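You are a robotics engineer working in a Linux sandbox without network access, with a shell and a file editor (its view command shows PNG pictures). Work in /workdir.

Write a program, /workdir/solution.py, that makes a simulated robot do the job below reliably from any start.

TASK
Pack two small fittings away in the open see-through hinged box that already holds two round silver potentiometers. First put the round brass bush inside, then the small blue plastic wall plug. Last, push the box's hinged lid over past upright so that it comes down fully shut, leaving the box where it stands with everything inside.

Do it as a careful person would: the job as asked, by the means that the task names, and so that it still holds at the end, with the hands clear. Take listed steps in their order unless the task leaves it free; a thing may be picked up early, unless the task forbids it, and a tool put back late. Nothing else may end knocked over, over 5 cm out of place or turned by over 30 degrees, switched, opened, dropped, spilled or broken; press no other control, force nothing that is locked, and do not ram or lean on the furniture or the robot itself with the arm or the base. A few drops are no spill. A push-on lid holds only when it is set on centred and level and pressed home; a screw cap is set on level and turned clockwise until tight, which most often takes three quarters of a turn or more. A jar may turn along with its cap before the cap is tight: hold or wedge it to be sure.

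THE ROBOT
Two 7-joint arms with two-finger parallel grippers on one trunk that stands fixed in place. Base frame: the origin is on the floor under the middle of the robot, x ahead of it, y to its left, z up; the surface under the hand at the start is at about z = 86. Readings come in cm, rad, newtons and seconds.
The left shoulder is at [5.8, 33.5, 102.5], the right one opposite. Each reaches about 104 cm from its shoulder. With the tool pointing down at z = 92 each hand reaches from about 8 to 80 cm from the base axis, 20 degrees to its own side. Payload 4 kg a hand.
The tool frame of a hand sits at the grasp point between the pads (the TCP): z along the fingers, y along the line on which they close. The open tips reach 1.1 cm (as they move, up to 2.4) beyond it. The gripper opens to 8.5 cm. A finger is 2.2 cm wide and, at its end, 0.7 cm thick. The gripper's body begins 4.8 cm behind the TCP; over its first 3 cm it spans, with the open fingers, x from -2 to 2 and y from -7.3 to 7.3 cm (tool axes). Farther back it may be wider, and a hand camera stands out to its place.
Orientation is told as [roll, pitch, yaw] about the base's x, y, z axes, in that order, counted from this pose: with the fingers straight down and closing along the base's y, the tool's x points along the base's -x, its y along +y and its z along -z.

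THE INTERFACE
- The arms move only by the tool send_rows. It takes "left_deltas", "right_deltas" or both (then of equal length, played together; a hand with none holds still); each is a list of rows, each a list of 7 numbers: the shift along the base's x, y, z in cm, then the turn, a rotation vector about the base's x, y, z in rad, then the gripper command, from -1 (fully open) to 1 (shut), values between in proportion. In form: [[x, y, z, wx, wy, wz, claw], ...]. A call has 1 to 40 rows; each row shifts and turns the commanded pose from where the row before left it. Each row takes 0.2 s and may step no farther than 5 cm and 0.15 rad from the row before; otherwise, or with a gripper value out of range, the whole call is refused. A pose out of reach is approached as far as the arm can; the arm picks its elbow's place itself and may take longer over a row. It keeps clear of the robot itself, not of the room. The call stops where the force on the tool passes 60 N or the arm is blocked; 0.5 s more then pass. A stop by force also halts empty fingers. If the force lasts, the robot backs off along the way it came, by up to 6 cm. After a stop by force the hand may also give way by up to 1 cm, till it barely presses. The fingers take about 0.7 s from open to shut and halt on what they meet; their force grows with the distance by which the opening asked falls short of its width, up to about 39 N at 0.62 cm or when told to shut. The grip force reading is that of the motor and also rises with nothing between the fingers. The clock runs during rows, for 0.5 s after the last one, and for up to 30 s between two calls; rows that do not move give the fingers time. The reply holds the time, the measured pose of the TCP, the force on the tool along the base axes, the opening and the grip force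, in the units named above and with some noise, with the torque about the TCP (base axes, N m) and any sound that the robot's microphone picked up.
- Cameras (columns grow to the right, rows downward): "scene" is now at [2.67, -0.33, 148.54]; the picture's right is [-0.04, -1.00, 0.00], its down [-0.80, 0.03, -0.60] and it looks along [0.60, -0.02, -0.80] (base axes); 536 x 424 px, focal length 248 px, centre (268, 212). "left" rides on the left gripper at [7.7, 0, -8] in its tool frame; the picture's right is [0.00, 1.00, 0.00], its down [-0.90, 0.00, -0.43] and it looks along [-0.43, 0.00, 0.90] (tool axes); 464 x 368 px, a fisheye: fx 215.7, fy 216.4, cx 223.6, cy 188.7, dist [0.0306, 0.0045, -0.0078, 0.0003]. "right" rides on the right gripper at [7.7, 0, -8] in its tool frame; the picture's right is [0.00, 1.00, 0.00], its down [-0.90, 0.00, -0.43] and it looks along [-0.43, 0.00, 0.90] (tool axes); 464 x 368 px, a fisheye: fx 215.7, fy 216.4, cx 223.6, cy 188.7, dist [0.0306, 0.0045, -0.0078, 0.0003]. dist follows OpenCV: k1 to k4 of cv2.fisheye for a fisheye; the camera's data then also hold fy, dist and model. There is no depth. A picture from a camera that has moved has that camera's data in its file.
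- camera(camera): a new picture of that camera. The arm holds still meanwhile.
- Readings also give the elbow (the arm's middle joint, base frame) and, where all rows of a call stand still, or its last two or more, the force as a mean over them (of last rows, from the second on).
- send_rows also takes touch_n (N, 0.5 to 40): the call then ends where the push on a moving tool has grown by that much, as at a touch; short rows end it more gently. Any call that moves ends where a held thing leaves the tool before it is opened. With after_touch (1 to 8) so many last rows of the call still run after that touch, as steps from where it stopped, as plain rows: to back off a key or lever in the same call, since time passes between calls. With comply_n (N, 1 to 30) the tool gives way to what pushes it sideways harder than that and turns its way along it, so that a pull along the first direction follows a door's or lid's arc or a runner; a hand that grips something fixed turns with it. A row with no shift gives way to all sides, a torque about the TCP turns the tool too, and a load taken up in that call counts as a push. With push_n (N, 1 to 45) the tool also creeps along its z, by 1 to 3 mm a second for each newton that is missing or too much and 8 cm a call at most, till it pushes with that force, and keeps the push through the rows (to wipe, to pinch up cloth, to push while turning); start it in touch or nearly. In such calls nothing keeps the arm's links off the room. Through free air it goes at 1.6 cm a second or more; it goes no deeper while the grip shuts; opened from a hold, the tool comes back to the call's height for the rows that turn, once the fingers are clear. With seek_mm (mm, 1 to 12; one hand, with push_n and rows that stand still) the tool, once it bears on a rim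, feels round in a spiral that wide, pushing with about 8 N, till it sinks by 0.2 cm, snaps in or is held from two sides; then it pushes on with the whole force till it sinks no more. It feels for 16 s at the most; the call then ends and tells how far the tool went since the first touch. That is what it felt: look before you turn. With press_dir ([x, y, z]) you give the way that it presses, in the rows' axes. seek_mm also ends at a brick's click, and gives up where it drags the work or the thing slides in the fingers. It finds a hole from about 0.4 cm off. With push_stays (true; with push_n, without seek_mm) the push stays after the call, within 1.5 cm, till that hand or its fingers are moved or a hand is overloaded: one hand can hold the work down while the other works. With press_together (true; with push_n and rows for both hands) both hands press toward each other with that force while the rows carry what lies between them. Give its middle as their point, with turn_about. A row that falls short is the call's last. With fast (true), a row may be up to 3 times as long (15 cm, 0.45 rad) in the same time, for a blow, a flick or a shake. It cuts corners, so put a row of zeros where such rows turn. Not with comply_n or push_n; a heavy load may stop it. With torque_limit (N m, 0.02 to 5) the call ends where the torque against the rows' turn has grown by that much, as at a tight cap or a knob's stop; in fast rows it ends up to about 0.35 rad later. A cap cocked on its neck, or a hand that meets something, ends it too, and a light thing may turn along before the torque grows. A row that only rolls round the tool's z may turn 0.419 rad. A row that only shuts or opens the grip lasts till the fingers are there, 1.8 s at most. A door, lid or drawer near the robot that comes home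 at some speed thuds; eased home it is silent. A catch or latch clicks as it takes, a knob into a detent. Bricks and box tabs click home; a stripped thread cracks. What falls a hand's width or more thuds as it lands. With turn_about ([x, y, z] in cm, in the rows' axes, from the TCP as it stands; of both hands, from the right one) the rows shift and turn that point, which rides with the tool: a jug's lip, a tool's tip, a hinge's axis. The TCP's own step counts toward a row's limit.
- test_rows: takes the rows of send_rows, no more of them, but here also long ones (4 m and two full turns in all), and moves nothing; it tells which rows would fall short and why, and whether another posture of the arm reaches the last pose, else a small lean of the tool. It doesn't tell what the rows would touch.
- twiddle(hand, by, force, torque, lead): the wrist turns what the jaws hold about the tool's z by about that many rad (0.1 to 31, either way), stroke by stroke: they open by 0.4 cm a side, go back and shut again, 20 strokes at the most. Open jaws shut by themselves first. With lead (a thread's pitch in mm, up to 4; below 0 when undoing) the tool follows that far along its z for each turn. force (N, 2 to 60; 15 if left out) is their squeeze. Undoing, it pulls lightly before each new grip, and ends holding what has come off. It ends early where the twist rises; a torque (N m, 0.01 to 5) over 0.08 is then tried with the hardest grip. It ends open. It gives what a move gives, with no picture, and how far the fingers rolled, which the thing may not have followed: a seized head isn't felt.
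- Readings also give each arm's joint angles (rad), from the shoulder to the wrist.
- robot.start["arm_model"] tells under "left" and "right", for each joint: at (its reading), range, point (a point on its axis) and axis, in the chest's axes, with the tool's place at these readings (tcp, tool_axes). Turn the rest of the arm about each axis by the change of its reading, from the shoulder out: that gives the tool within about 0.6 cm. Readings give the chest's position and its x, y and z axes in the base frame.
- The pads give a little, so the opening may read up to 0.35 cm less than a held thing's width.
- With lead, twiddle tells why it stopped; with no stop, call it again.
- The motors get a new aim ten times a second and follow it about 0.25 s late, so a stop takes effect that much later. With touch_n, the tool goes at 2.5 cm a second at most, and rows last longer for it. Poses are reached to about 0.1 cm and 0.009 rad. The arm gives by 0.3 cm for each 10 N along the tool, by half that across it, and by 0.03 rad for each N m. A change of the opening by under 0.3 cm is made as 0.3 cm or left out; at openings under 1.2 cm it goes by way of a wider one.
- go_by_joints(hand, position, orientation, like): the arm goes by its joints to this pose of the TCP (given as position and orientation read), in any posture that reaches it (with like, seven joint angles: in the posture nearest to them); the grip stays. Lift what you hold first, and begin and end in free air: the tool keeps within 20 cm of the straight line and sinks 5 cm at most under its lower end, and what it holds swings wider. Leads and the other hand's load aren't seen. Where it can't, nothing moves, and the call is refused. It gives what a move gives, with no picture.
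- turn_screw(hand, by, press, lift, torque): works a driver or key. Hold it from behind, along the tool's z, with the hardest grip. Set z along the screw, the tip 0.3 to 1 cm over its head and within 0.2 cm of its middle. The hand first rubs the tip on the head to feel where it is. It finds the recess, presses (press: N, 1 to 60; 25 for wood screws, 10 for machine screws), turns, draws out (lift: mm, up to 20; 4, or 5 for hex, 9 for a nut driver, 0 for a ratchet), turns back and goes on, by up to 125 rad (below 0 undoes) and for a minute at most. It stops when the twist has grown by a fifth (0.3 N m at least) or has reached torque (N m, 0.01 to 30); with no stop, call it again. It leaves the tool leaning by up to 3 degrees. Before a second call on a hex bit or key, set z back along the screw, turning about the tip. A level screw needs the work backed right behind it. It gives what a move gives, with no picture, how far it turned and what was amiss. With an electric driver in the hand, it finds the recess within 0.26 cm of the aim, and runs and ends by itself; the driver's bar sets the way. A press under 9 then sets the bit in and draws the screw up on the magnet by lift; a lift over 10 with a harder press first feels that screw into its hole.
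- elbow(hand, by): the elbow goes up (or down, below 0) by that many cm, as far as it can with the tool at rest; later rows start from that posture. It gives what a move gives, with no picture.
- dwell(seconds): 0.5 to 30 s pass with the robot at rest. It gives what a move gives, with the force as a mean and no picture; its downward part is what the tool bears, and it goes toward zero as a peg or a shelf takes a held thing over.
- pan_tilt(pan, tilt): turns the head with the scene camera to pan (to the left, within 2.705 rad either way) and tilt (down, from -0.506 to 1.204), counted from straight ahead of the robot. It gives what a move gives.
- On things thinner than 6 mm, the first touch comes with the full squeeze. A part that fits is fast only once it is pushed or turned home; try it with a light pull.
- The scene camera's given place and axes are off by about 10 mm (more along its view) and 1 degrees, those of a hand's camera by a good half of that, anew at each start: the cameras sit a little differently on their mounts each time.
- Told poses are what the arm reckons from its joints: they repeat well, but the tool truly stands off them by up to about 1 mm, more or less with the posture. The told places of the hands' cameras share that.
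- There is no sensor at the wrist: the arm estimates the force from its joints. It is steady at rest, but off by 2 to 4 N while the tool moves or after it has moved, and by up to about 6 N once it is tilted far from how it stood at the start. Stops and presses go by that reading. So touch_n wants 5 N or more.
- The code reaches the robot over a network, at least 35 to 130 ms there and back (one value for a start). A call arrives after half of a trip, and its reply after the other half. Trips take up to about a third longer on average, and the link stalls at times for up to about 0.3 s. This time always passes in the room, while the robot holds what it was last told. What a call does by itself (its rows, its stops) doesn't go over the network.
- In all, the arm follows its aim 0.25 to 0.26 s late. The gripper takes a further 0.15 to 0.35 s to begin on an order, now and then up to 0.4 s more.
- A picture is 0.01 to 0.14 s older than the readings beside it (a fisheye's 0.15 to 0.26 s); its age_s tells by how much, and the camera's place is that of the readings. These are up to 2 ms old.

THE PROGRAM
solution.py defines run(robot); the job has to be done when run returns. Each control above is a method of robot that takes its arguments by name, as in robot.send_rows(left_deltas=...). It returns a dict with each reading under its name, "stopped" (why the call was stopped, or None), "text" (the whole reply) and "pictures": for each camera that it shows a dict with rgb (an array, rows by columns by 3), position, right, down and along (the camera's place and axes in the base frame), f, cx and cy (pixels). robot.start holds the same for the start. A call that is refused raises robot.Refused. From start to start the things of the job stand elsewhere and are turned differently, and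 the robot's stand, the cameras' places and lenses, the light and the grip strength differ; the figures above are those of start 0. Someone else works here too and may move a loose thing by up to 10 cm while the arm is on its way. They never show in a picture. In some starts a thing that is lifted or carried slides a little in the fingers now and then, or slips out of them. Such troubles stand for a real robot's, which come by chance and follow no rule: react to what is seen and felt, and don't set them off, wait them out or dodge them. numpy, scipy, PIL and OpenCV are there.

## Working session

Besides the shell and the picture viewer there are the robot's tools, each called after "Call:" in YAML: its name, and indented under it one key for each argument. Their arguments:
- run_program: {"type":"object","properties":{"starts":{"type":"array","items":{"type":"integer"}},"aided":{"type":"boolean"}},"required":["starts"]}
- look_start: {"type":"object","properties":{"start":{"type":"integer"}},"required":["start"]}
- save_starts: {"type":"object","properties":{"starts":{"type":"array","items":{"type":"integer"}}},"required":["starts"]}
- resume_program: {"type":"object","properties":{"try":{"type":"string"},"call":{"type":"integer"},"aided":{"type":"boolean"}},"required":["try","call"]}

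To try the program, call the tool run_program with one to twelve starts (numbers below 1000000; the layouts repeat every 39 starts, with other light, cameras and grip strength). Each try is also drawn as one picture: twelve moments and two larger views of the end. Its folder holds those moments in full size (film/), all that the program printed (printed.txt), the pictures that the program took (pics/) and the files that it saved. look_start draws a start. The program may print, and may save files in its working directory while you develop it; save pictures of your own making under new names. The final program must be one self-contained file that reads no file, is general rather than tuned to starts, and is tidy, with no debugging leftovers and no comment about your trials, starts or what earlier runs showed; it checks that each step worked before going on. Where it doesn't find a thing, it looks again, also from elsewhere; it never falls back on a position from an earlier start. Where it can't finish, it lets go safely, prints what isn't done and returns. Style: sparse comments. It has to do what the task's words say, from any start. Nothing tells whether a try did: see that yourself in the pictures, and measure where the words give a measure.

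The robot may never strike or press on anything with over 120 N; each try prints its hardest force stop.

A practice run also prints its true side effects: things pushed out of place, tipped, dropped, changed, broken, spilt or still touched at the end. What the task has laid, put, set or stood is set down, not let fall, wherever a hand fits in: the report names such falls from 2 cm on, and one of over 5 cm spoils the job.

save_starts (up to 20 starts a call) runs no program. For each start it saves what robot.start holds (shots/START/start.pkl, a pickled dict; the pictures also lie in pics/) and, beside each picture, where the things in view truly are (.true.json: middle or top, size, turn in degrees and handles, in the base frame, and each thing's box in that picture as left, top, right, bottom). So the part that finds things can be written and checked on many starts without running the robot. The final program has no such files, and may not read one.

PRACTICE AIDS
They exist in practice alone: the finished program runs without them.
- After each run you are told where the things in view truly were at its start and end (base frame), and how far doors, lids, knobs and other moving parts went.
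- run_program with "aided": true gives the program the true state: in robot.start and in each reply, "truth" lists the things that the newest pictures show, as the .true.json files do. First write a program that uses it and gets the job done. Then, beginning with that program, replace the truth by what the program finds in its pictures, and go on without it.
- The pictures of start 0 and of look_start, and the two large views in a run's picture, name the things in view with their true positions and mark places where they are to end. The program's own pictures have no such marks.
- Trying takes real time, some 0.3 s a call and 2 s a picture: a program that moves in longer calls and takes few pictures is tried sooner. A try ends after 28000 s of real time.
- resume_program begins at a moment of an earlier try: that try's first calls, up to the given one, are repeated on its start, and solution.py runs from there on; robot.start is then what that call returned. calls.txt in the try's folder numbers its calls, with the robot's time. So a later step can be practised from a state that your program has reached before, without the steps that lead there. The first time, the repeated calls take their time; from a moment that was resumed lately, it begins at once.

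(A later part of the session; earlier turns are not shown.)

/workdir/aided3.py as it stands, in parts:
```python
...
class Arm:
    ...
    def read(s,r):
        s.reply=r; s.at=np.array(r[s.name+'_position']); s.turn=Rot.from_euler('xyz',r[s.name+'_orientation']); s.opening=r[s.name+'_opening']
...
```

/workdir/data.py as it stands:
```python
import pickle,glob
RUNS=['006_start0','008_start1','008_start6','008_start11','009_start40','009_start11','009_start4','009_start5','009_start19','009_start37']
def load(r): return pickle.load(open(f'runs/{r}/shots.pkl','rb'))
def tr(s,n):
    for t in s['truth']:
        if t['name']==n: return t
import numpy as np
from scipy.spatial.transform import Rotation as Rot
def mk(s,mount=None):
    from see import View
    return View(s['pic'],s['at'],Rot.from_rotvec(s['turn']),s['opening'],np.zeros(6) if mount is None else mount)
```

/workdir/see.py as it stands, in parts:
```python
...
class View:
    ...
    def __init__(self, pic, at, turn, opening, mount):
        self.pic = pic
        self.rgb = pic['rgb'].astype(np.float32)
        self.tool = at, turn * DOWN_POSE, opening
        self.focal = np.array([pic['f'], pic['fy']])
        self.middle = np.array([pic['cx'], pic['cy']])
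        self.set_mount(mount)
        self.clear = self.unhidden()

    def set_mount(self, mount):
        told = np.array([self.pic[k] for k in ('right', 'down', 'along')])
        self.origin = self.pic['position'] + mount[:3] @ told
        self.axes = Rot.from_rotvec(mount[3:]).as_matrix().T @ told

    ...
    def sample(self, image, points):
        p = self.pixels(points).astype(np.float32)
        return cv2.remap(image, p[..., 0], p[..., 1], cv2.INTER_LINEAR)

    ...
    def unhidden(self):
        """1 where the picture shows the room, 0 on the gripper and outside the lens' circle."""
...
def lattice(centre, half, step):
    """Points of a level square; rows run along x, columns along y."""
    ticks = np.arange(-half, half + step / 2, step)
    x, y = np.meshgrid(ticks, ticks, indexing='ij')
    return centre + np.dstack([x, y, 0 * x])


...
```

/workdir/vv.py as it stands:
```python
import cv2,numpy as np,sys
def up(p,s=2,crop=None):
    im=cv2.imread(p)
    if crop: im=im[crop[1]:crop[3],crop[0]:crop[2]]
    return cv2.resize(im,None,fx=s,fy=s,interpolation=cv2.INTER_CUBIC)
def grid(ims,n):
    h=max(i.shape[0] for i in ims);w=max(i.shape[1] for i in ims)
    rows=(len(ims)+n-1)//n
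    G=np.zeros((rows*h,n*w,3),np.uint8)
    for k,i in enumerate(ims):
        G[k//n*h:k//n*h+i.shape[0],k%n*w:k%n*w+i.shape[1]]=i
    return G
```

View /workdir/v/a.png

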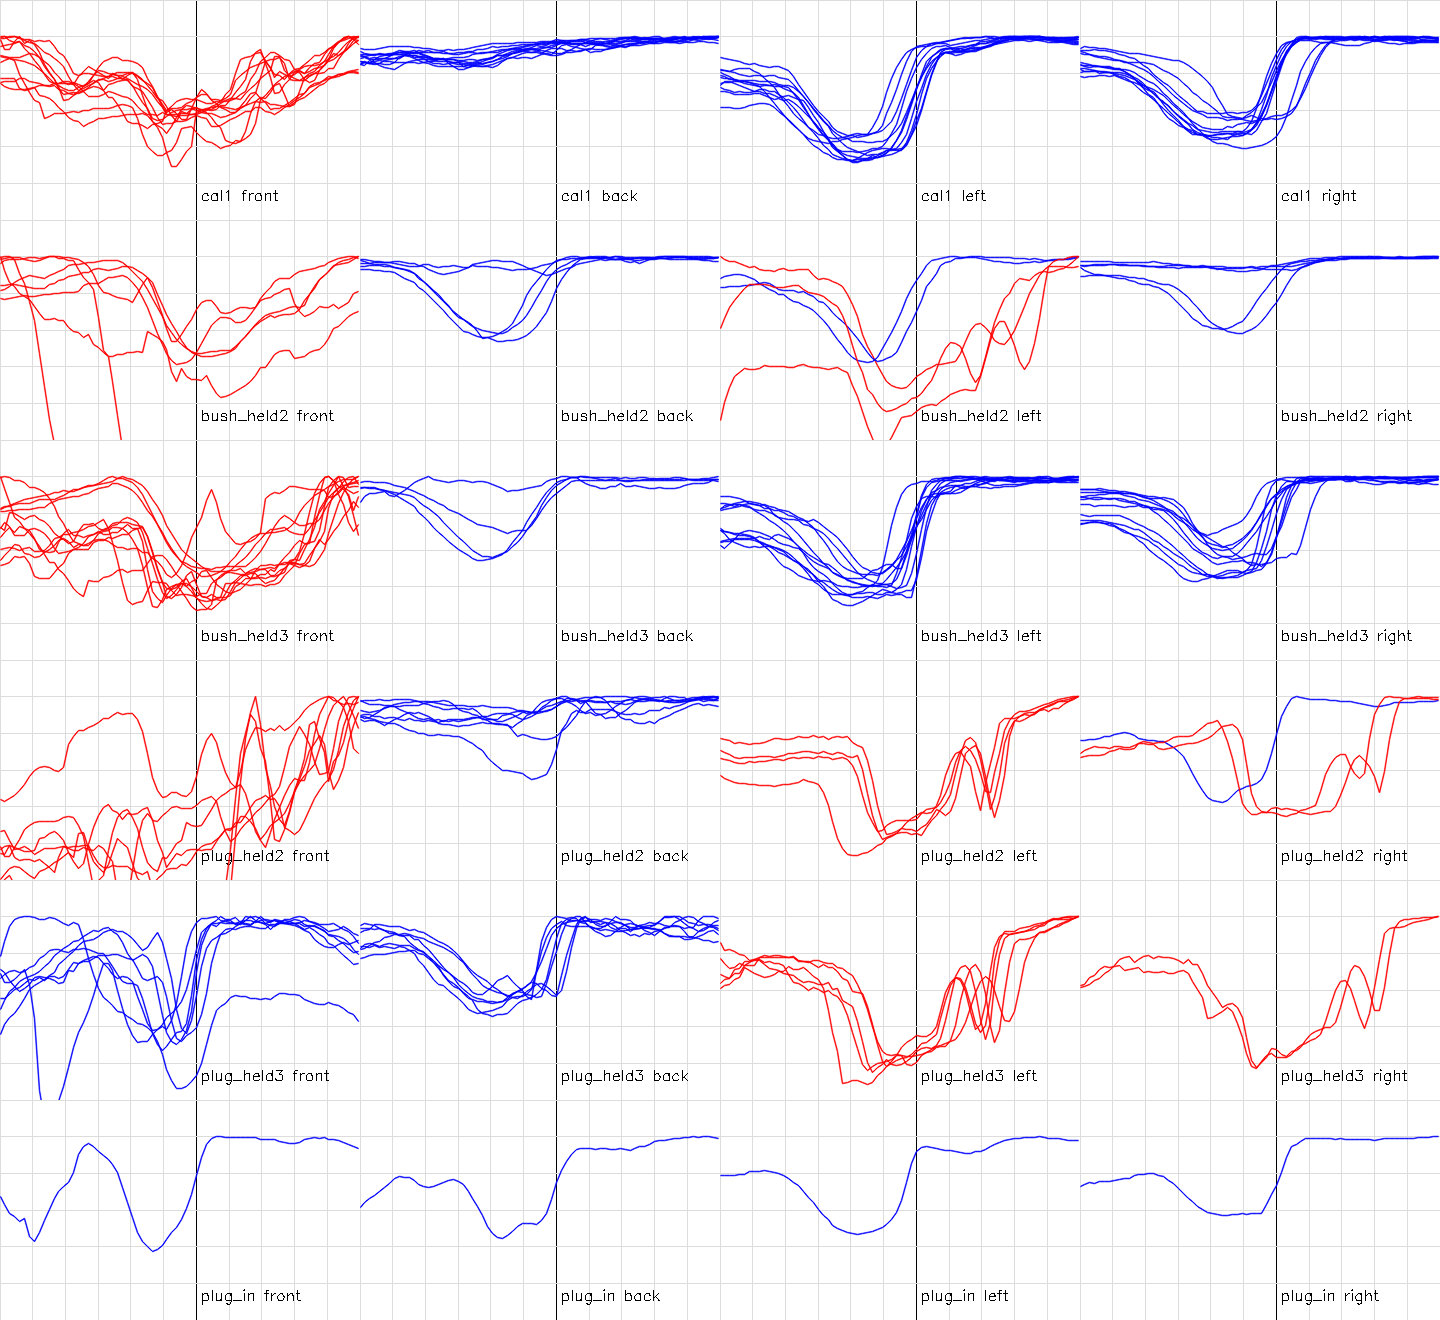

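View /workdir/v/b.png

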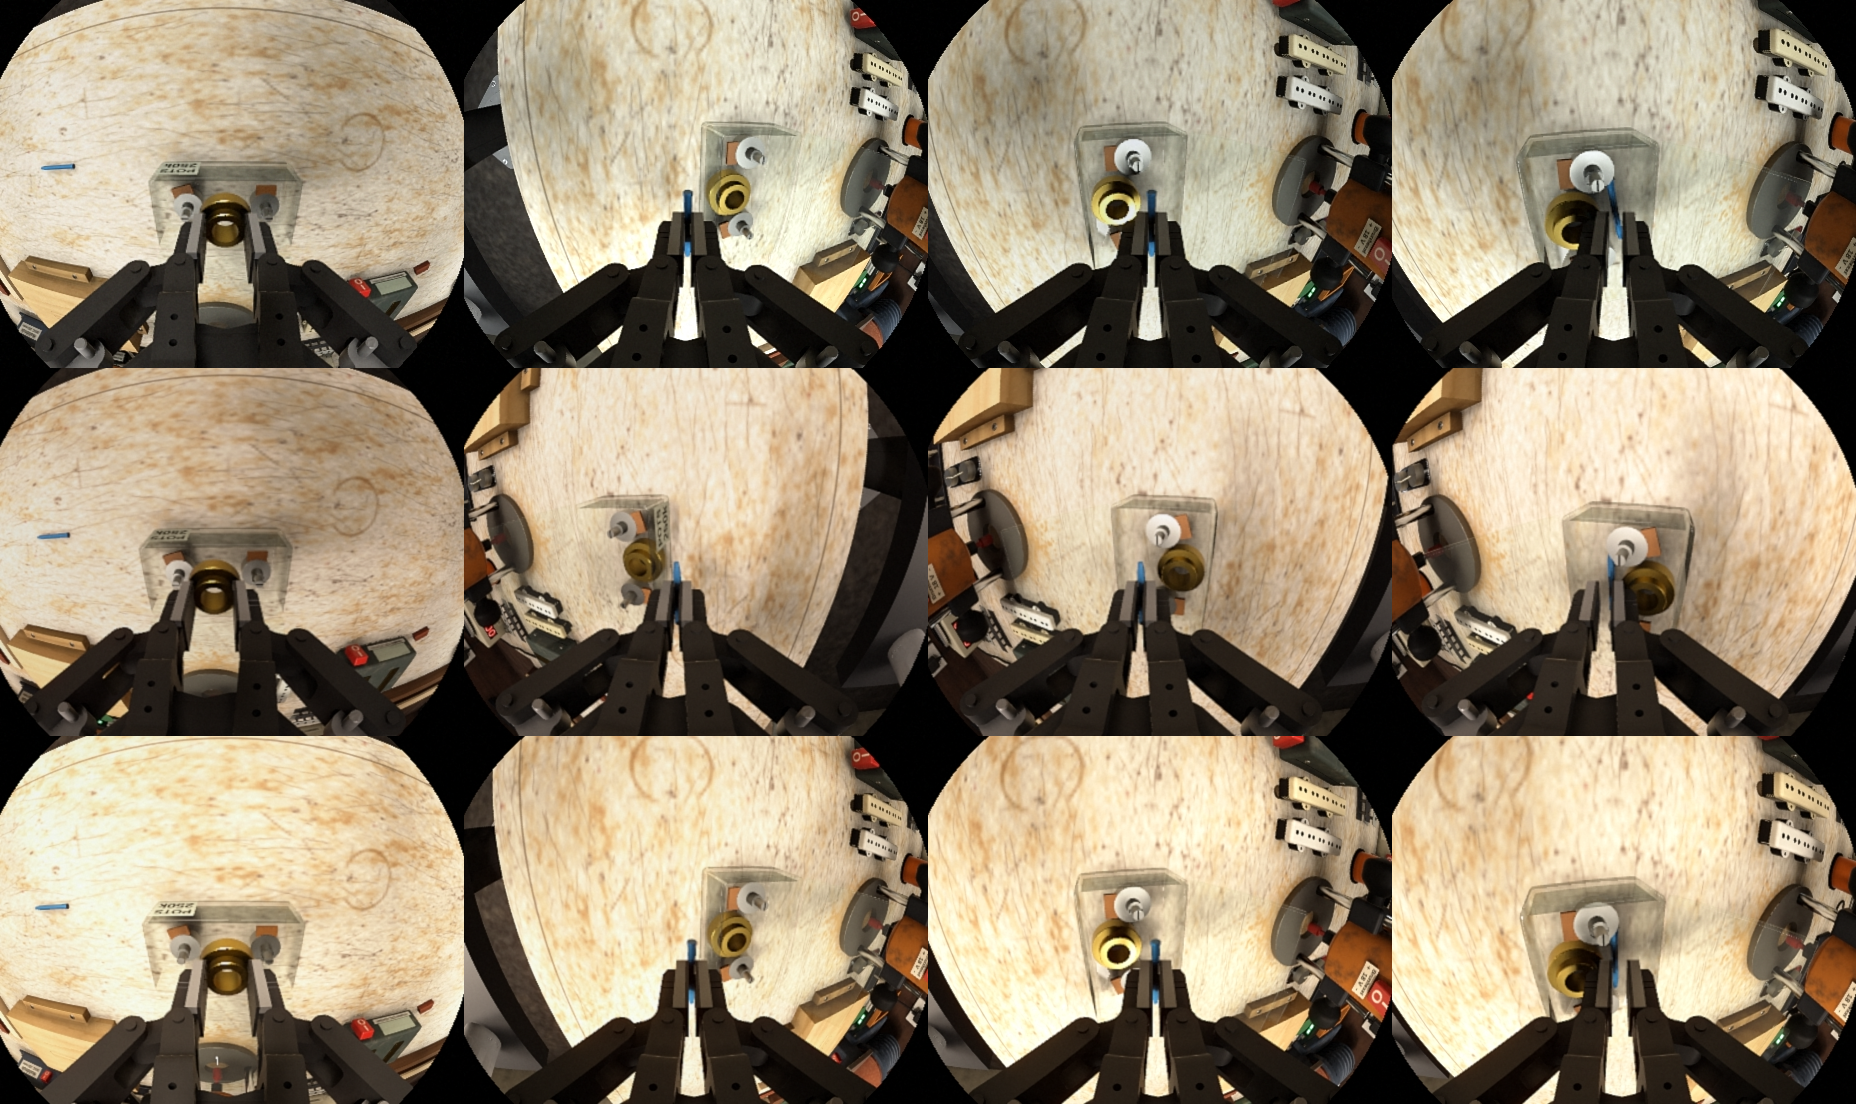

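```bash
cd /workdir && cat > c7.py <<'E'
from data import *
from see import *
M=pickle.load(open('mounts.pkl','rb'))
np.set_printoptions(precision=2,suppress=True,linewidth=200)
def stats(v,P):
    c=v.sample(v.rgb,P[None])[0]; ok=v.sample(v.clear,P[None])[0]>.99
    if ok.mean()<0.9: return None
    g=v.rgb.mean(2); tb=(v.clear>0)&(g>0.6*np.percentile(g[v.clear>0],90)); w=np.median(v.rgb[tb],axis=0)
    t=(c+4)/(w+4); 
    return np.r_[np.median(t[:,1]),np.median(t[:,0]/t[:,1]),np.median(t[:,2]/t[:,1])]
rs=np.random.RandomState(0)
out={}
for r in RUNS:
    for s in load(r):
        if (r,s['hand']) not in M or r in('008_start1','008_start11'): continue
        v=mk(s,M[r,s['hand']])
        t=tr(s,'clear parts box')
        if t:
            c=np.array(t['centre']); c[2]=86
            P=c+[-1.2,3.1,1.0]+rs.uniform(-1,1,(50,3))*[0.15,0.5,0]
            x=stats(v,P)
            if x is not None: out.setdefault(('tab',s['tag']),[]).append(x)
        t=tr(s,'blue wall plug')
        if t:
            a=np.radians(t['yaw']); P=np.array(t['centre'])+np.linspace(-1.5,1.5,30)[:,None]*[np.cos(a),np.sin(a),0]
            x=stats(v,P)
            if x is not None: out.setdefault(('plug',s['tag']),[]).append(x)
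        t=tr(s,'brass guide bush')
        if t:
            P=np.array(t['centre'])+rs.uniform(-1,1,(80,3))*[1.1,1.1,0]
            x=stats(v,P)
            if x is not None: out.setdefault(('bush',s['tag']),[]).append(x)
for k in sorted(out):
    if k[1] in('survey','cal0','cal1','cal2','bush0','bush1','bush_in','plug0','plug1','plug_in','lid0','lid3','bush_held3'):
        a=np.array(out[k]); print(k,len(a),'g',np.percentile(a[:,0],[0,50,100]),'r/g',np.percentile(a[:,1],[0,50,100]),'b/g',np.percentile(a[:,2],[0,50,100]))
for r in RUNS:
    s=[s for s in load(r) if s['tag']=='cal1'][0]; v=mk(s); I=cv2.GaussianBlur(v.rgb,(0,0),1)[40:130,100:360].reshape(-1,3); w=np.median(I,0); t=(I+4)/(w+4)
    print(r,w,'r/g',np.percentile(t[:,0]/t[:,1],[0,1,99,100]),'b/g',np.percentile(t[:,2]/t[:,1],[0,1,99,100]),'b',np.percentile(t[:,2],[0,1]))
E
python3 c7.py
```

```text
('bush', 'bush0') 12 g [0.19 0.25 0.5 ] r/g [1.09 1.18 1.24] b/g [0.49 0.52 0.6 ]
('bush', 'bush1') 12 g [0.08 0.11 0.22] r/g [1.23 1.32 1.45] b/g [0.38 0.46 0.5 ]
('bush', 'bush_held3') 4 g [0.14 0.2  0.23] r/g [1.22 1.26 1.41] b/g [0.42 0.48 0.51]
('bush', 'bush_in') 8 g [0.33 0.39 0.45] r/g [1.12 1.15 1.21] b/g [0.5  0.56 0.59]
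('bush', 'cal0') 12 g [0.21 0.3  0.39] r/g [1.12 1.24 1.36] b/g [0.41 0.46 0.56]
('bush', 'cal1') 12 g [0.18 0.24 0.34] r/g [1.14 1.26 1.38] b/g [0.36 0.4  0.57]
('bush', 'cal2') 10 g [0.19 0.22 0.98] r/g [1.   1.22 1.28] b/g [0.39 0.43 0.95]
('bush', 'lid0') 8 g [0.34 0.63 0.82] r/g [1.02 1.05 1.14] b/g [0.61 0.72 0.77]
('bush', 'lid3') 8 g [0.35 0.47 0.53] r/g [1.04 1.07 1.13] b/g [0.57 0.74 0.79]
('bush', 'plug0') 3 g [0.23 0.25 0.42] r/g [1.12 1.26 1.27] b/g [0.4  0.43 0.57]
('bush', 'plug_in') 8 g [0.68 0.91 1.17] r/g [0.92 1.01 1.05] b/g [0.75 0.9  1.11]
('bush', 'survey') 12 g [0.28 0.36 0.61] r/g [1.13 1.26 1.38] b/g [0.37 0.43 0.58]
('plug', 'bush0') 4 g [0.65 0.66 0.7 ] r/g [0.72 0.78 0.86] b/g [1.25 1.32 1.39]
('plug', 'bush1') 2 g [0.64 0.64 0.65] r/g [0.58 0.59 0.6 ] b/g [1.53 1.53 1.53]
('plug', 'bush_held3') 8 g [0.65 0.68 0.75] r/g [0.57 0.65 0.69] b/g [1.36 1.49 1.52]
('plug', 'bush_in') 8 g [0.6  0.67 0.88] r/g [0.6  0.7  0.86] b/g [1.2  1.43 1.47]
('plug', 'cal0') 12 g [0.56 0.67 0.91] r/g [0.67 0.78 0.87] b/g [1.19 1.3  1.41]
('plug', 'cal1') 12 g [0.57 0.65 0.87] r/g [0.57 0.65 0.91] b/g [1.15 1.45 1.5 ]
('plug', 'cal2') 6 g [0.54 0.56 0.67] r/g [0.55 0.65 0.68] b/g [1.39 1.45 1.54]
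('plug', 'lid0') 8 g [0.59 0.63 0.86] r/g [0.67 0.72 0.84] b/g [1.32 1.43 1.49]
('plug', 'lid3') 8 g [0.34 0.58 0.64] r/g [0.66 0.8  0.92] b/g [1.12 1.29 1.36]
('plug', 'plug0') 8 g [0.54 0.63 0.68] r/g [0.53 0.62 0.69] b/g [1.35 1.46 1.52]
('plug', 'plug1') 8 g [0.43 0.51 0.64] r/g [0.46 0.55 0.61] b/g [1.44 1.54 1.6 ]
('plug', 'plug_in') 8 g [0.47 0.65 0.75] r/g [0.65 0.75 0.84] b/g [1.29 1.36 1.46]
('plug', 'survey') 11 g [0.58 0.75 1.06] r/g [0.69 0.84 0.95] b/g [1.06 1.2  1.31]
('tab', 'bush0') 12 g [0.39 0.63 0.69] r/g [1.15 1.29 1.4 ] b/g [0.55 0.79 0.84]
('tab', 'bush1') 13 g [0.16 0.57 0.65] r/g [1.11 1.25 1.44] b/g [0.56 0.79 0.9 ]
('tab', 'bush_held3') 8 g [0.2  0.35 0.57] r/g [1.21 1.44 1.56] b/g [0.44 0.64 0.88]
('tab', 'bush_in') 8 g [0.43 0.5  0.59] r/g [1.06 1.27 1.32] b/g [0.77 0.78 0.94]
('tab', 'cal0') 12 g [0.47 0.54 0.59] r/g [1.16 1.27 1.4 ] b/g [0.6  0.79 0.89]
('tab', 'cal1') 12 g [0.44 0.5  0.6 ] r/g [1.07 1.28 1.36] b/g [0.73 0.78 0.91]
('tab', 'cal2') 12 g [0.51 0.57 0.99] r/g [1.   1.34 1.48] b/g [0.72 0.77 0.85]
('tab', 'lid0') 8 g [0.5  0.54 0.84] r/g [1.13 1.33 1.38] b/g [0.61 0.75 0.79]
('tab', 'lid3') 8 g [0.46 0.54 0.55] r/g [0.99 1.19 1.27] b/g [0.75 0.86 0.98]
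('tab', 'plug0') 2 g [0.5  0.52 0.54] r/g [1.33 1.35 1.36] b/g [0.68 0.71 0.74]
('tab', 'plug_in') 8 g [0.5  0.56 1.02] r/g [0.98 1.34 1.41] b/g [0.71 0.76 0.81]
('tab', 'survey') 9 g [0.47 0.53 0.87] r/g [1.04 1.25 1.33] b/g [0.73 0.78 0.96]
006_start0 [227.82 200.94 163.86] r/g [0.89 0.93 1.09 1.14] b/g [0.81 0.86 1.07 1.09] b [0.6 0.7]
008_start1 [235.88 205.   168.55] r/g [0.87 0.87 1.09 1.15] b/g [0.82 0.87 1.11 1.15] b [0.55 0.65]
008_start6 [249.6  211.89 162.09] r/g [0.85 0.85 1.1  1.17] b/g [0.8  0.85 1.19 1.25] b [0.52 0.62]
008_start11 [243.39 217.   178.68] r/g [0.89 0.89 1.09 1.15] b/g [0.82 0.86 1.14 1.19] b [0.58 0.67]
009_start40 [245.38 227.35 184.79] r/g [0.92 0.92 1.16 1.23] b/g [0.79 0.85 1.15 1.18] b [0.5  0.67]
009_start11 [244.78 218.35 179.78] r/g [0.89 0.89 1.09 1.15] b/g [0.82 0.86 1.15 1.19] b [0.57 0.66]
009_start4 [185.69 168.21 141.19] r/g [0.93 0.94 1.1  1.17] b/g [0.81 0.86 1.1  1.13] b [0.5  0.61]
009_start5 [217.44 197.75 171.44] r/g [0.94 0.95 1.09 1.15] b/g [0.82 0.87 1.09 1.11] b [0.53 0.67]
009_start19 [200.72 171.06 138.68] r/g [0.9  0.92 1.1  1.16] b/g [0.81 0.86 1.09 1.12] b [0.52 0.62]
009_start37 [217.33 202.26 166.11] r/g [0.9  0.9  1.11 1.16] b/g [0.81 0.86 1.16 1.2 ] b [0.59 0.68]
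```

```bash
cd /workdir && python3 - <<'E'
s=open('see.py').read()
s=s.replace("""        self.clear = self.unhidden()

""","""        self.clear = self.unhidden()
        grey = self.rgb.mean(2)
        bright = (self.clear > 0) & (grey >= 0.6 * np.percentile(grey[self.clear > 0], 90))
        self.tone = ((self.rgb + 4) / (np.median(self.rgb[bright], axis=0) + 4)).astype(np.float32)

""",1)
s+='''

class Plan:
    """A view as seen from straight above at one level, in tones relative to the bare table."""
    STEP = 0.15

    def __init__(self, view, z, half=36):
        ahead = view.axes[2, :2] * (view.origin[2] - z)
        self.points = lattice(np.array([*(view.origin[:2] + ahead), z]), half, self.STEP)
        self.seen = view.sample(view.clear, self.points) > 0.99
        tone = view.sample(view.tone, self.points) + 1e-3
        self.bare = self.seen & (tone[..., 1] > 0.55) & (np.abs(np.log(tone[..., 0] / tone[..., 2])) < 0.35)
        level = self.blur(tone * self.bare[..., None], 3) + 0.02
        self.red, self.green, self.blue = np.moveaxis(tone / level * (self.blur(self.bare, 3) + 0.02)[..., None], 2, 0)

    def blur(self, image, sigma):
        return cv2.GaussianBlur(image.astype(np.float32), (0, 0), sigma / self.STEP)

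    def ring(self, image, inner, outer):
        """The mean over a ring, or a disc, round every point."""
        n = int(outer / self.STEP)
        r = self.STEP * np.hypot(*np.mgrid[-n:n + 1, -n:n + 1])
        kernel = ((r >= inner) & (r <= outer)).astype(np.float32)
        return cv2.filter2D(image.astype(np.float32), -1, kernel / kernel.sum(), borderType=cv2.BORDER_CONSTANT)

    def peaks(self, score, least, apart):
        size = 2 * int(apart / self.STEP) + 1
        tops = np.argwhere((score > least) & (score >= cv2.dilate(score, np.ones((size, size)))))
        return sorted(map(tuple, tops), key=lambda at: -score[at])


def box_guesses(view, table):
    """Rough poses of the box, best first: two grey knobs with orange lugs, alone on the table."""
    plan = Plan(view, table + 1.4)
    brassy = plan.blue < 0.65 * plan.green
    dark = np.clip(1 - plan.green, 0, 0.5) * (plan.seen & ~brassy)
    knob = plan.ring(dark, 0, 1.2) - plan.ring(np.maximum(dark, 0.5 * ~plan.seen), 1.8, 2.8)
    lug = cv2.dilate(plan.blur(np.log(plan.red / plan.green) * plan.seen, 0.2), np.ones((21, 21)))
    alone = plan.ring(plan.bare, 7, 10) / (plan.ring(plan.seen, 7, 10) + 0.05)
    guesses = []
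    for a, b in itertools.combinations(plan.peaks(knob, 0.1, 1.5), 2):
        gap = plan.points[a] - plan.points[b]
        middle = (a[0] + b[0]) // 2, (a[1] + b[1]) // 2
        if 3 < np.linalg.norm(gap) < 8.5 and alone[middle] > 0.6:
            score = min(knob[a], knob[b], 0.25) * min(lug[a] + lug[b], 0.4) * alone[middle] ** 2
            guesses.append((10 * score, np.array([*plan.points[middle][:2], np.arctan(-gap[0] / (gap[1] + 1e-9))])))
    return sorted(guesses, key=lambda guess: -guess[0])
'''
open('see.py','w').write(s)
E
cat >> data.py <<'E'
import json
def starts():
    for k in range(39):
        s=pickle.load(open(f'shots/{k}/start.pkl','rb'))
        T=json.load(open(f'shots/{k}/pics/000_scene.true.json'))['things']
        for h in('left','right'):
            T2=json.load(open(f'shots/{k}/pics/000_{h}.true.json'))['things']
            yield f's{k}',dict(tag='start',hand=h,pic=s['pictures'][h],at=np.array(s[h+'_position']),turn=Rot.from_euler('xyz',s[h+'_orientation']).as_rotvec(),opening=s[h+'_opening'],truth=T2+T)
def shots(tags):
    for r in RUNS:
        for s in load(r):
            if tags is None or s['tag'] in tags: yield r,s
E
cat > c8.py <<'E'
from data import *
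from see import *
import time
np.set_printoptions(precision=2,suppress=True,linewidth=200)
t0=time.time();n=0
for r,s in [*starts(),*shots(['survey','cal0'])]:
    v=mk(s); t=tr(s,'clear parts box'); n+=1
    g=box_guesses(v,86)
    if not t: print(r,s['hand'],'no truth',g[:1]); continue
    c=np.array(t['centre']); vis=v.sample(v.clear,(c+[[0,4,0],[0,-4,0],[0,0,0]])[None]).min()
    good=[(i,sc,p-[c[0],c[1],0]) for i,(sc,p) in enumerate(g) if np.linalg.norm(p[:2]-c[:2])<2.5]
    bad=[(sc,p) for sc,p in g if np.linalg.norm(p[:2]-c[:2])>=2.5]
    print(r,s['tag'],s['hand'][0],int(vis),int(np.linalg.norm(v.origin-c)),'good',[(i,round(float(sc),2),p) for i,sc,p in good[:1]],'bad',[(round(float(sc),2),p[:2].round()) for sc,p in bad[:1]])
print((time.time()-t0)/n)
E
python3 c8.py | sed 's/array//g'
```

```text
s0 start l 1 47 good [(2, 0.84, ([-1.13,  0.54, -0.19]))] bad [(0.89, ([50., 48.]))]
s0 start r 0 44 good [] bad [(0.33, ([ 68., -26.]))]
s1 start l 1 37 good [(0, 0.84, ([-1.75,  1.44, -0.11]))] bad [(0.8, ([48., 39.]))]
s1 start r 1 46 good [(0, 0.89, ([-0.33, -0.36, -0.32]))] bad [(0.41, ([ 64., -37.]))]
s2 start l 1 57 good [(4, 0.64, ([ 0.22, -0.43, -0.  ]))] bad [(0.75, ([75., 21.]))]
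s2 start r 0 49 good [] bad [(0.45, ([73., -9.]))]
s3 start l 0 46 good [] bad [(0.81, ([51., 54.]))]
s3 start r 0 47 good [] bad [(0.37, ([68., -7.]))]
s4 start l 0 44 good [] bad [(0.83, ([56., 43.]))]
s4 start r 0 51 good [] bad [(0.49, ([ 71., -31.]))]
s5 start l 0 42 good [] bad [(0.82, ([56., 38.]))]
s5 start r 0 49 good [(13, 0.24, ([ 1.85, -0.63, -1.54]))] bad [(0.52, ([ 61., -10.]))]
s6 start l 0 47 good [] bad [(0.69, ([61., 43.]))]
s6 start r 0 60 good [(0, 0.41, ([-0.61, -0.7 ,  0.05]))] bad [(0.32, ([ 77., -19.]))]
s7 start l 1 42 good [(2, 0.88, ([-1.57,  1.16, -0.16]))] bad [(0.91, ([48., 44.]))]
s7 start r 1 41 good [(0, 0.88, ([ 0.2 ,  0.24, -0.15]))] bad [(0.43, ([ 65., -17.]))]
s8 start l 1 42 good [(0, 0.84, ([-1.38,  1.23, -0.09]))] bad [(0.84, ([47., 58.]))]
s8 start r 1 42 good [(0, 0.9, ([-0.81, -0.4 , -0.3 ]))] bad [(0.64, ([ 63., -48.]))]
s9 start l 0 51 good [] bad [(0.6, ([79., 27.]))]
s9 start r 1 59 good [(0, 0.86, ([-1.18, -0.42,  0.05]))] bad [(0.49, ([79.,  1.]))]
s10 start l 1 81 good [] bad [(0.88, ([60., 44.]))]
s10 start r 1 55 good [(0, 0.8, ([ 0.54, -0.88,  0.02]))] bad [(0.31, ([79.,  7.]))]
s11 start l 1 53 good [] bad [(0.72, ([60., 57.]))]
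s11 start r 0 50 good [] bad [(0.38, ([ 77., -10.]))]
s12 start l 0 55 good [] bad [(0.72, ([55., 48.]))]
s12 start r 0 44 good [] bad [(0.56, ([ 75., -19.]))]
s13 start l 1 52 good [(1, 0.65, ([-0.79,  0.41, -0.  ]))] bad [(0.75, ([56., 48.]))]
s13 start r 0 53 good [] bad [(0.5, ([77.,  3.]))]
s14 start l 1 40 good [(4, 0.7, ([-1.24,  1.35, -0.05]))] bad [(0.84, ([47., 48.]))]
s14 start r 1 39 good [(0, 0.88, ([-0.06, -0.27, -0.07]))] bad [(0.67, ([65., 16.]))]
s15 start l 1 47 good [(6, 0.62, ([-0.37, -2.21,  1.5 ]))] bad [(0.84, ([45., 49.]))]
s15 start r 1 47 good [(0, 0.72, ([-1.95, -0.77, -0.16]))] bad [(0.53, ([ 65., -22.]))]
s16 start l 0 51 good [(5, 0.6, ([-0.53,  1.03, -0.05]))] bad [(0.78, ([55., 43.]))]
s16 start r 0 56 good [] bad [(0.41, ([57., -4.]))]
s17 start l 0 50 good [] bad [(0.72, ([61., 49.]))]
s17 start r 0 57 good [] bad [(0.29, ([67.,  0.]))]
s18 start l 1 38 good [(2, 0.86, ([-1.14,  1.37, -0.14]))] bad [(0.91, ([46., 43.]))]
s18 start r 1 44 good [(0, 0.89, ([-0.26,  0.36, -0.23]))] bad [(0.57, ([65., 12.]))]
s19 start l 1 47 good [(0, 0.86, ([-2.02,  0.39, -0.09]))] bad [(0.86, ([47., 57.]))]
s19 start r 1 43 good [(0, 0.9, ([-1.5 ,  0.77, -0.32]))] bad [(0.68, ([65., 25.]))]
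s20 start l 0 53 good [(24, 0.28, ([-1.91,  0.9 , -0.13]))] bad [(0.79, ([55., 58.]))]
s20 start r 0 54 good [] bad [(0.51, ([75., -3.]))]
s21 start l 0 50 good [(0, 0.89, ([-0.75,  1.51, -0.29]))] bad [(0.85, ([51., 39.]))]
s21 start r 1 54 good [(0, 0.81, ([-1.6 , -0.46, -0.02]))] bad [(0.38, ([77., -8.]))]
s22 start l 0 49 good [] bad [(0.79, ([61., 48.]))]
s22 start r 0 53 good [] bad [(0.42, ([ 80., -30.]))]
s23 start l 1 41 good [(2, 0.86, ([-1.57,  1.34, -0.09]))] bad [(0.9, ([48., 43.]))]
s23 start r 1 50 good [(0, 0.87, ([-0.37,  0.11, -0.34]))] bad [(0.48, ([ 65., -21.]))]
s24 start l 0 50 good [] bad [(0.72, ([80., 31.]))]
s24 start r 0 60 good [] bad [(0.57, ([ 77., -25.]))]
s25 start l 0 47 good [(5, 0.66, ([-1.01,  0.92, -0.08]))] bad [(0.81, ([56., 59.]))]
s25 start r 0 45 good [(1, 0.4, ([-2.21, -1.07, -0.38]))] bad [(0.4, ([84.,  3.]))]
s26 start l 0 56 good [(7, 0.39, ([-1.46,  1.02, -0.35]))] bad [(0.68, ([56., 48.]))]
s26 start r 0 53 good [(0, 0.58, ([-2.1 , -1.17, -0.31]))] bad [(0.55, ([ 74., -15.]))]
s27 start l 0 54 good [] bad [(0.81, ([52., 48.]))]
s27 start r 1 44 good [(0, 0.88, ([-0.8 , -0.32, -0.26]))] bad [(0.47, ([ 69., -13.]))]
s28 start l 1 40 good [(0, 0.89, ([-0.83,  1.12, -0.05]))] bad [(0.85, ([53., 45.]))]
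s28 start r 1 50 good [(0, 0.89, ([-1.37, -0.78, -0.26]))] bad [(0.55, ([ 70., -19.]))]
s29 start l 0 43 good [] bad [(0.81, ([56., 48.]))]
s29 start r 0 47 good [] bad [(0.4, ([ 74., -26.]))]
s30 start l 0 55 good [] bad [(0.67, ([55., 48.]))]
s30 start r 0 48 good [] bad [(0.48, ([ 73., -13.]))]
s31 start l 0 49 good [(23, 0.4, ([ 0.75,  0.54, -0.  ]))] bad [(0.71, ([55., 43.]))]
s31 start r 0 57 good [] bad [(0.37, ([ 73., -28.]))]
s32 start l 1 46 good [(2, 0.74, ([-1.55,  0.41, -0.09]))] bad [(0.88, ([46., 54.]))]
s32 start r 1 48 good [(0, 0.88, ([-0.99,  0.  , -0.07]))] bad [(0.36, ([62., -8.]))]
s33 start l 1 39 good [] bad [(0.84, ([52., 38.]))]
s33 start r 0 46 good [] bad [(0.45, ([ 70., -23.]))]
s34 start l 1 46 good [(0, 0.88, ([-1.52,  1.87, -0.24]))] bad [(0.87, ([46., 38.]))]
s34 start r 1 49 good [(0, 0.88, ([ 0.8 , -0.05, -0.16]))] bad [(0.34, ([ 63., -29.]))]
s35 start l 0 51 good [] bad [(0.81, ([51., 44.]))]
s35 start r 1 41 good [(0, 0.89, ([-0.83, -0.41, -0.09]))] bad [(0.37, ([ 69., -18.]))]
s36 start l 1 55 good [] bad [(0.68, ([56., 48.]))]
s36 start r 0 44 good [] bad [(0.4, ([ 75., -18.]))]
s37 start l 1 76 good [] bad [(0.8, ([56., 49.]))]
s37 start r 0 45 good [] bad [(0.28, ([ 73., -13.]))]
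s38 start l 1 49 good [(1, 0.83, ([-0.97,  0.2 ,  0.  ]))] bad [(0.85, ([50., 47.]))]
s38 start r 0 50 good [] bad [(0.46, ([ 67., -27.]))]
006_start0 survey l 1 41 good [(2, 0.88, ([-1.05,  0.56, -0.28]))] bad [(0.9, ([52., 49.]))]
006_start0 survey r 1 44 good [(0, 0.88, ([ 0.88, -0.25, -0.05]))] bad [(0.35, ([ 68., -22.]))]
006_start0 cal0 l 1 30 good [(0, 0.61, ([-2.19,  0.25,  0.05]))] bad [(0.41, ([56., 18.]))]
006_start0 cal0 r 1 30 good [(0, 0.81, ([-0.07,  0.33, -0.37]))] bad [(0.43, ([73., 32.]))]
008_start1 survey l 1 45 good [(4, 0.77, ([-1.42,  1.86, -0.16]))] bad [(0.89, ([46., 39.]))]
008_start1 survey r 1 38 good [(0, 0.9, ([-0.33, -0.37, -0.34]))] bad [(0.72, ([ 65., -56.]))]
008_start1 cal0 r 1 31 good [(0, 0.74, ([-0.71, -0.21, -0.34]))] bad [(0.6, ([ 65., -25.]))]
008_start6 survey l 0 49 good [] bad [(0.57, ([79., 27.]))]
008_start6 survey r 0 47 good [] bad [(0.43, ([ 80., -20.]))]
008_start6 cal0 l 1 31 good [(0, 0.78, ([-1.66,  1.14, -0.05]))] bad [(0.36, ([80., 12.]))]
008_start6 cal0 r 1 31 good [(1, 0.72, ([-1.52,  0.06, -0.44]))] bad [(0.78, ([64., -1.]))]
008_start11 survey l 1 44 good [(2, 0.42, ([-1.69, -0.34, -0.26]))] bad [(0.84, ([61., 57.]))]
008_start11 survey r 1 55 good [] bad [(0.67, ([ 84., -33.]))]
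008_start11 cal0 l 1 31 good [(0, 0.81, ([-2.23, -0.55, -0.11]))] bad [(0.39, ([79., 24.]))]
009_start40 survey l 1 45 good [(5, 0.82, ([-1.75,  0.21, -0.24]))] bad [(0.91, ([46., 41.]))]
009_start40 survey r 1 37 good [(0, 0.91, ([-0.5 , -0.11, -0.25]))] bad [(0.56, ([ 66., -56.]))]
009_start40 cal0 r 1 31 good [(0, 0.9, ([-0.41,  0.2 , -0.21]))] bad [(0.35, ([ 63., -23.]))]
009_start11 survey l 1 44 good [(8, 0.4, ([-2.  , -0.58, -0.31]))] bad [(0.78, ([61., 57.]))]
009_start11 survey r 1 55 good [] bad [(0.67, ([ 84., -33.]))]
009_start11 cal0 l 1 31 good [(0, 0.82, ([-2.16, -0.53, -0.09]))] bad [(0.36, ([78., 24.]))]
009_start4 survey l 0 46 good [(5, 0.38, ([-1.97,  1.53,  0.  ]))] bad [(0.85, ([56., 43.]))]
009_start4 survey r 0 44 good [(0, 0.61, ([-1.75, -0.13, -0.36]))] bad [(0.45, ([ 73., -30.]))]
009_start4 cal0 l 1 31 good [(0, 0.79, ([-2.15,  0.63, -0.02]))] bad [(0.39, ([ 71., -25.]))]
009_start4 cal0 r 1 31 good [(0, 0.75, ([-2.31, -0.09, -0.05]))] bad [(0.44, ([ 76., -18.]))]
009_start5 survey l 1 49 good [(5, 0.75, ([-0.92,  0.44, -0.29]))] bad [(0.88, ([56., 40.]))]
009_start5 survey r 0 42 good [] bad [(0.49, ([ 63., -10.]))]
009_start5 cal0 r 1 31 good [(0, 0.84, ([-1.2 , -1.  , -0.28]))] bad [(0.46, ([65., -5.]))]
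009_start19 survey l 1 36 good [(2, 0.7, ([-1.88,  0.32, -0.09]))] bad [(0.84, ([46., 57.]))]
009_start19 survey r 1 49 good [] bad [(0.74, ([ 71., -20.]))]
009_start19 cal0 l 1 31 good [(0, 0.9, ([-2.28, -0.25, -0.07]))] bad [(0.46, ([ 65., -11.]))]
009_start37 survey l 0 44 good [] bad [(0.87, ([56., 48.]))]
009_start37 survey r 1 47 good [(0, 0.87, ([-0.28,  0.64, -0.15]))] bad [(0.52, ([85., -6.]))]
009_start37 cal0 l 1 31 good [(0, 0.7, ([-1.96,  1.16, -0.02]))] bad [(0.37, ([75., 16.]))]
009_start37 cal0 r 1 31 good [(0, 0.86, ([-0.98,  0.44, -0.27]))] bad [(0.37, ([76., 28.]))]
0.2775420035634722
```

```bash
cd /workdir && cat > c9.py <<'E'
from data import *
from see import *
from vv import grid
ims=[]
for r,s in [*shots(['survey','cal0'])]:
    v=mk(s); t=tr(s,'clear parts box')
    if not t or len(ims)>=32: continue
    c=np.array(t['centre']); c[2]=87.4
    P=lattice(c,9,0.08)[::-1,::-1]
    im=np.clip(v.sample(v.tone,P)*200,0,255).astype(np.uint8)[...,::-1].copy(); cv2.putText(im,r[4:]+s['tag']+s['hand'][0],(2,12),0,0.4,(255,0,0),1); ims.append(im)
cv2.imwrite('v/a.png',grid(ims,8))
E
python3 c9.py
```

```text
(no output)
```

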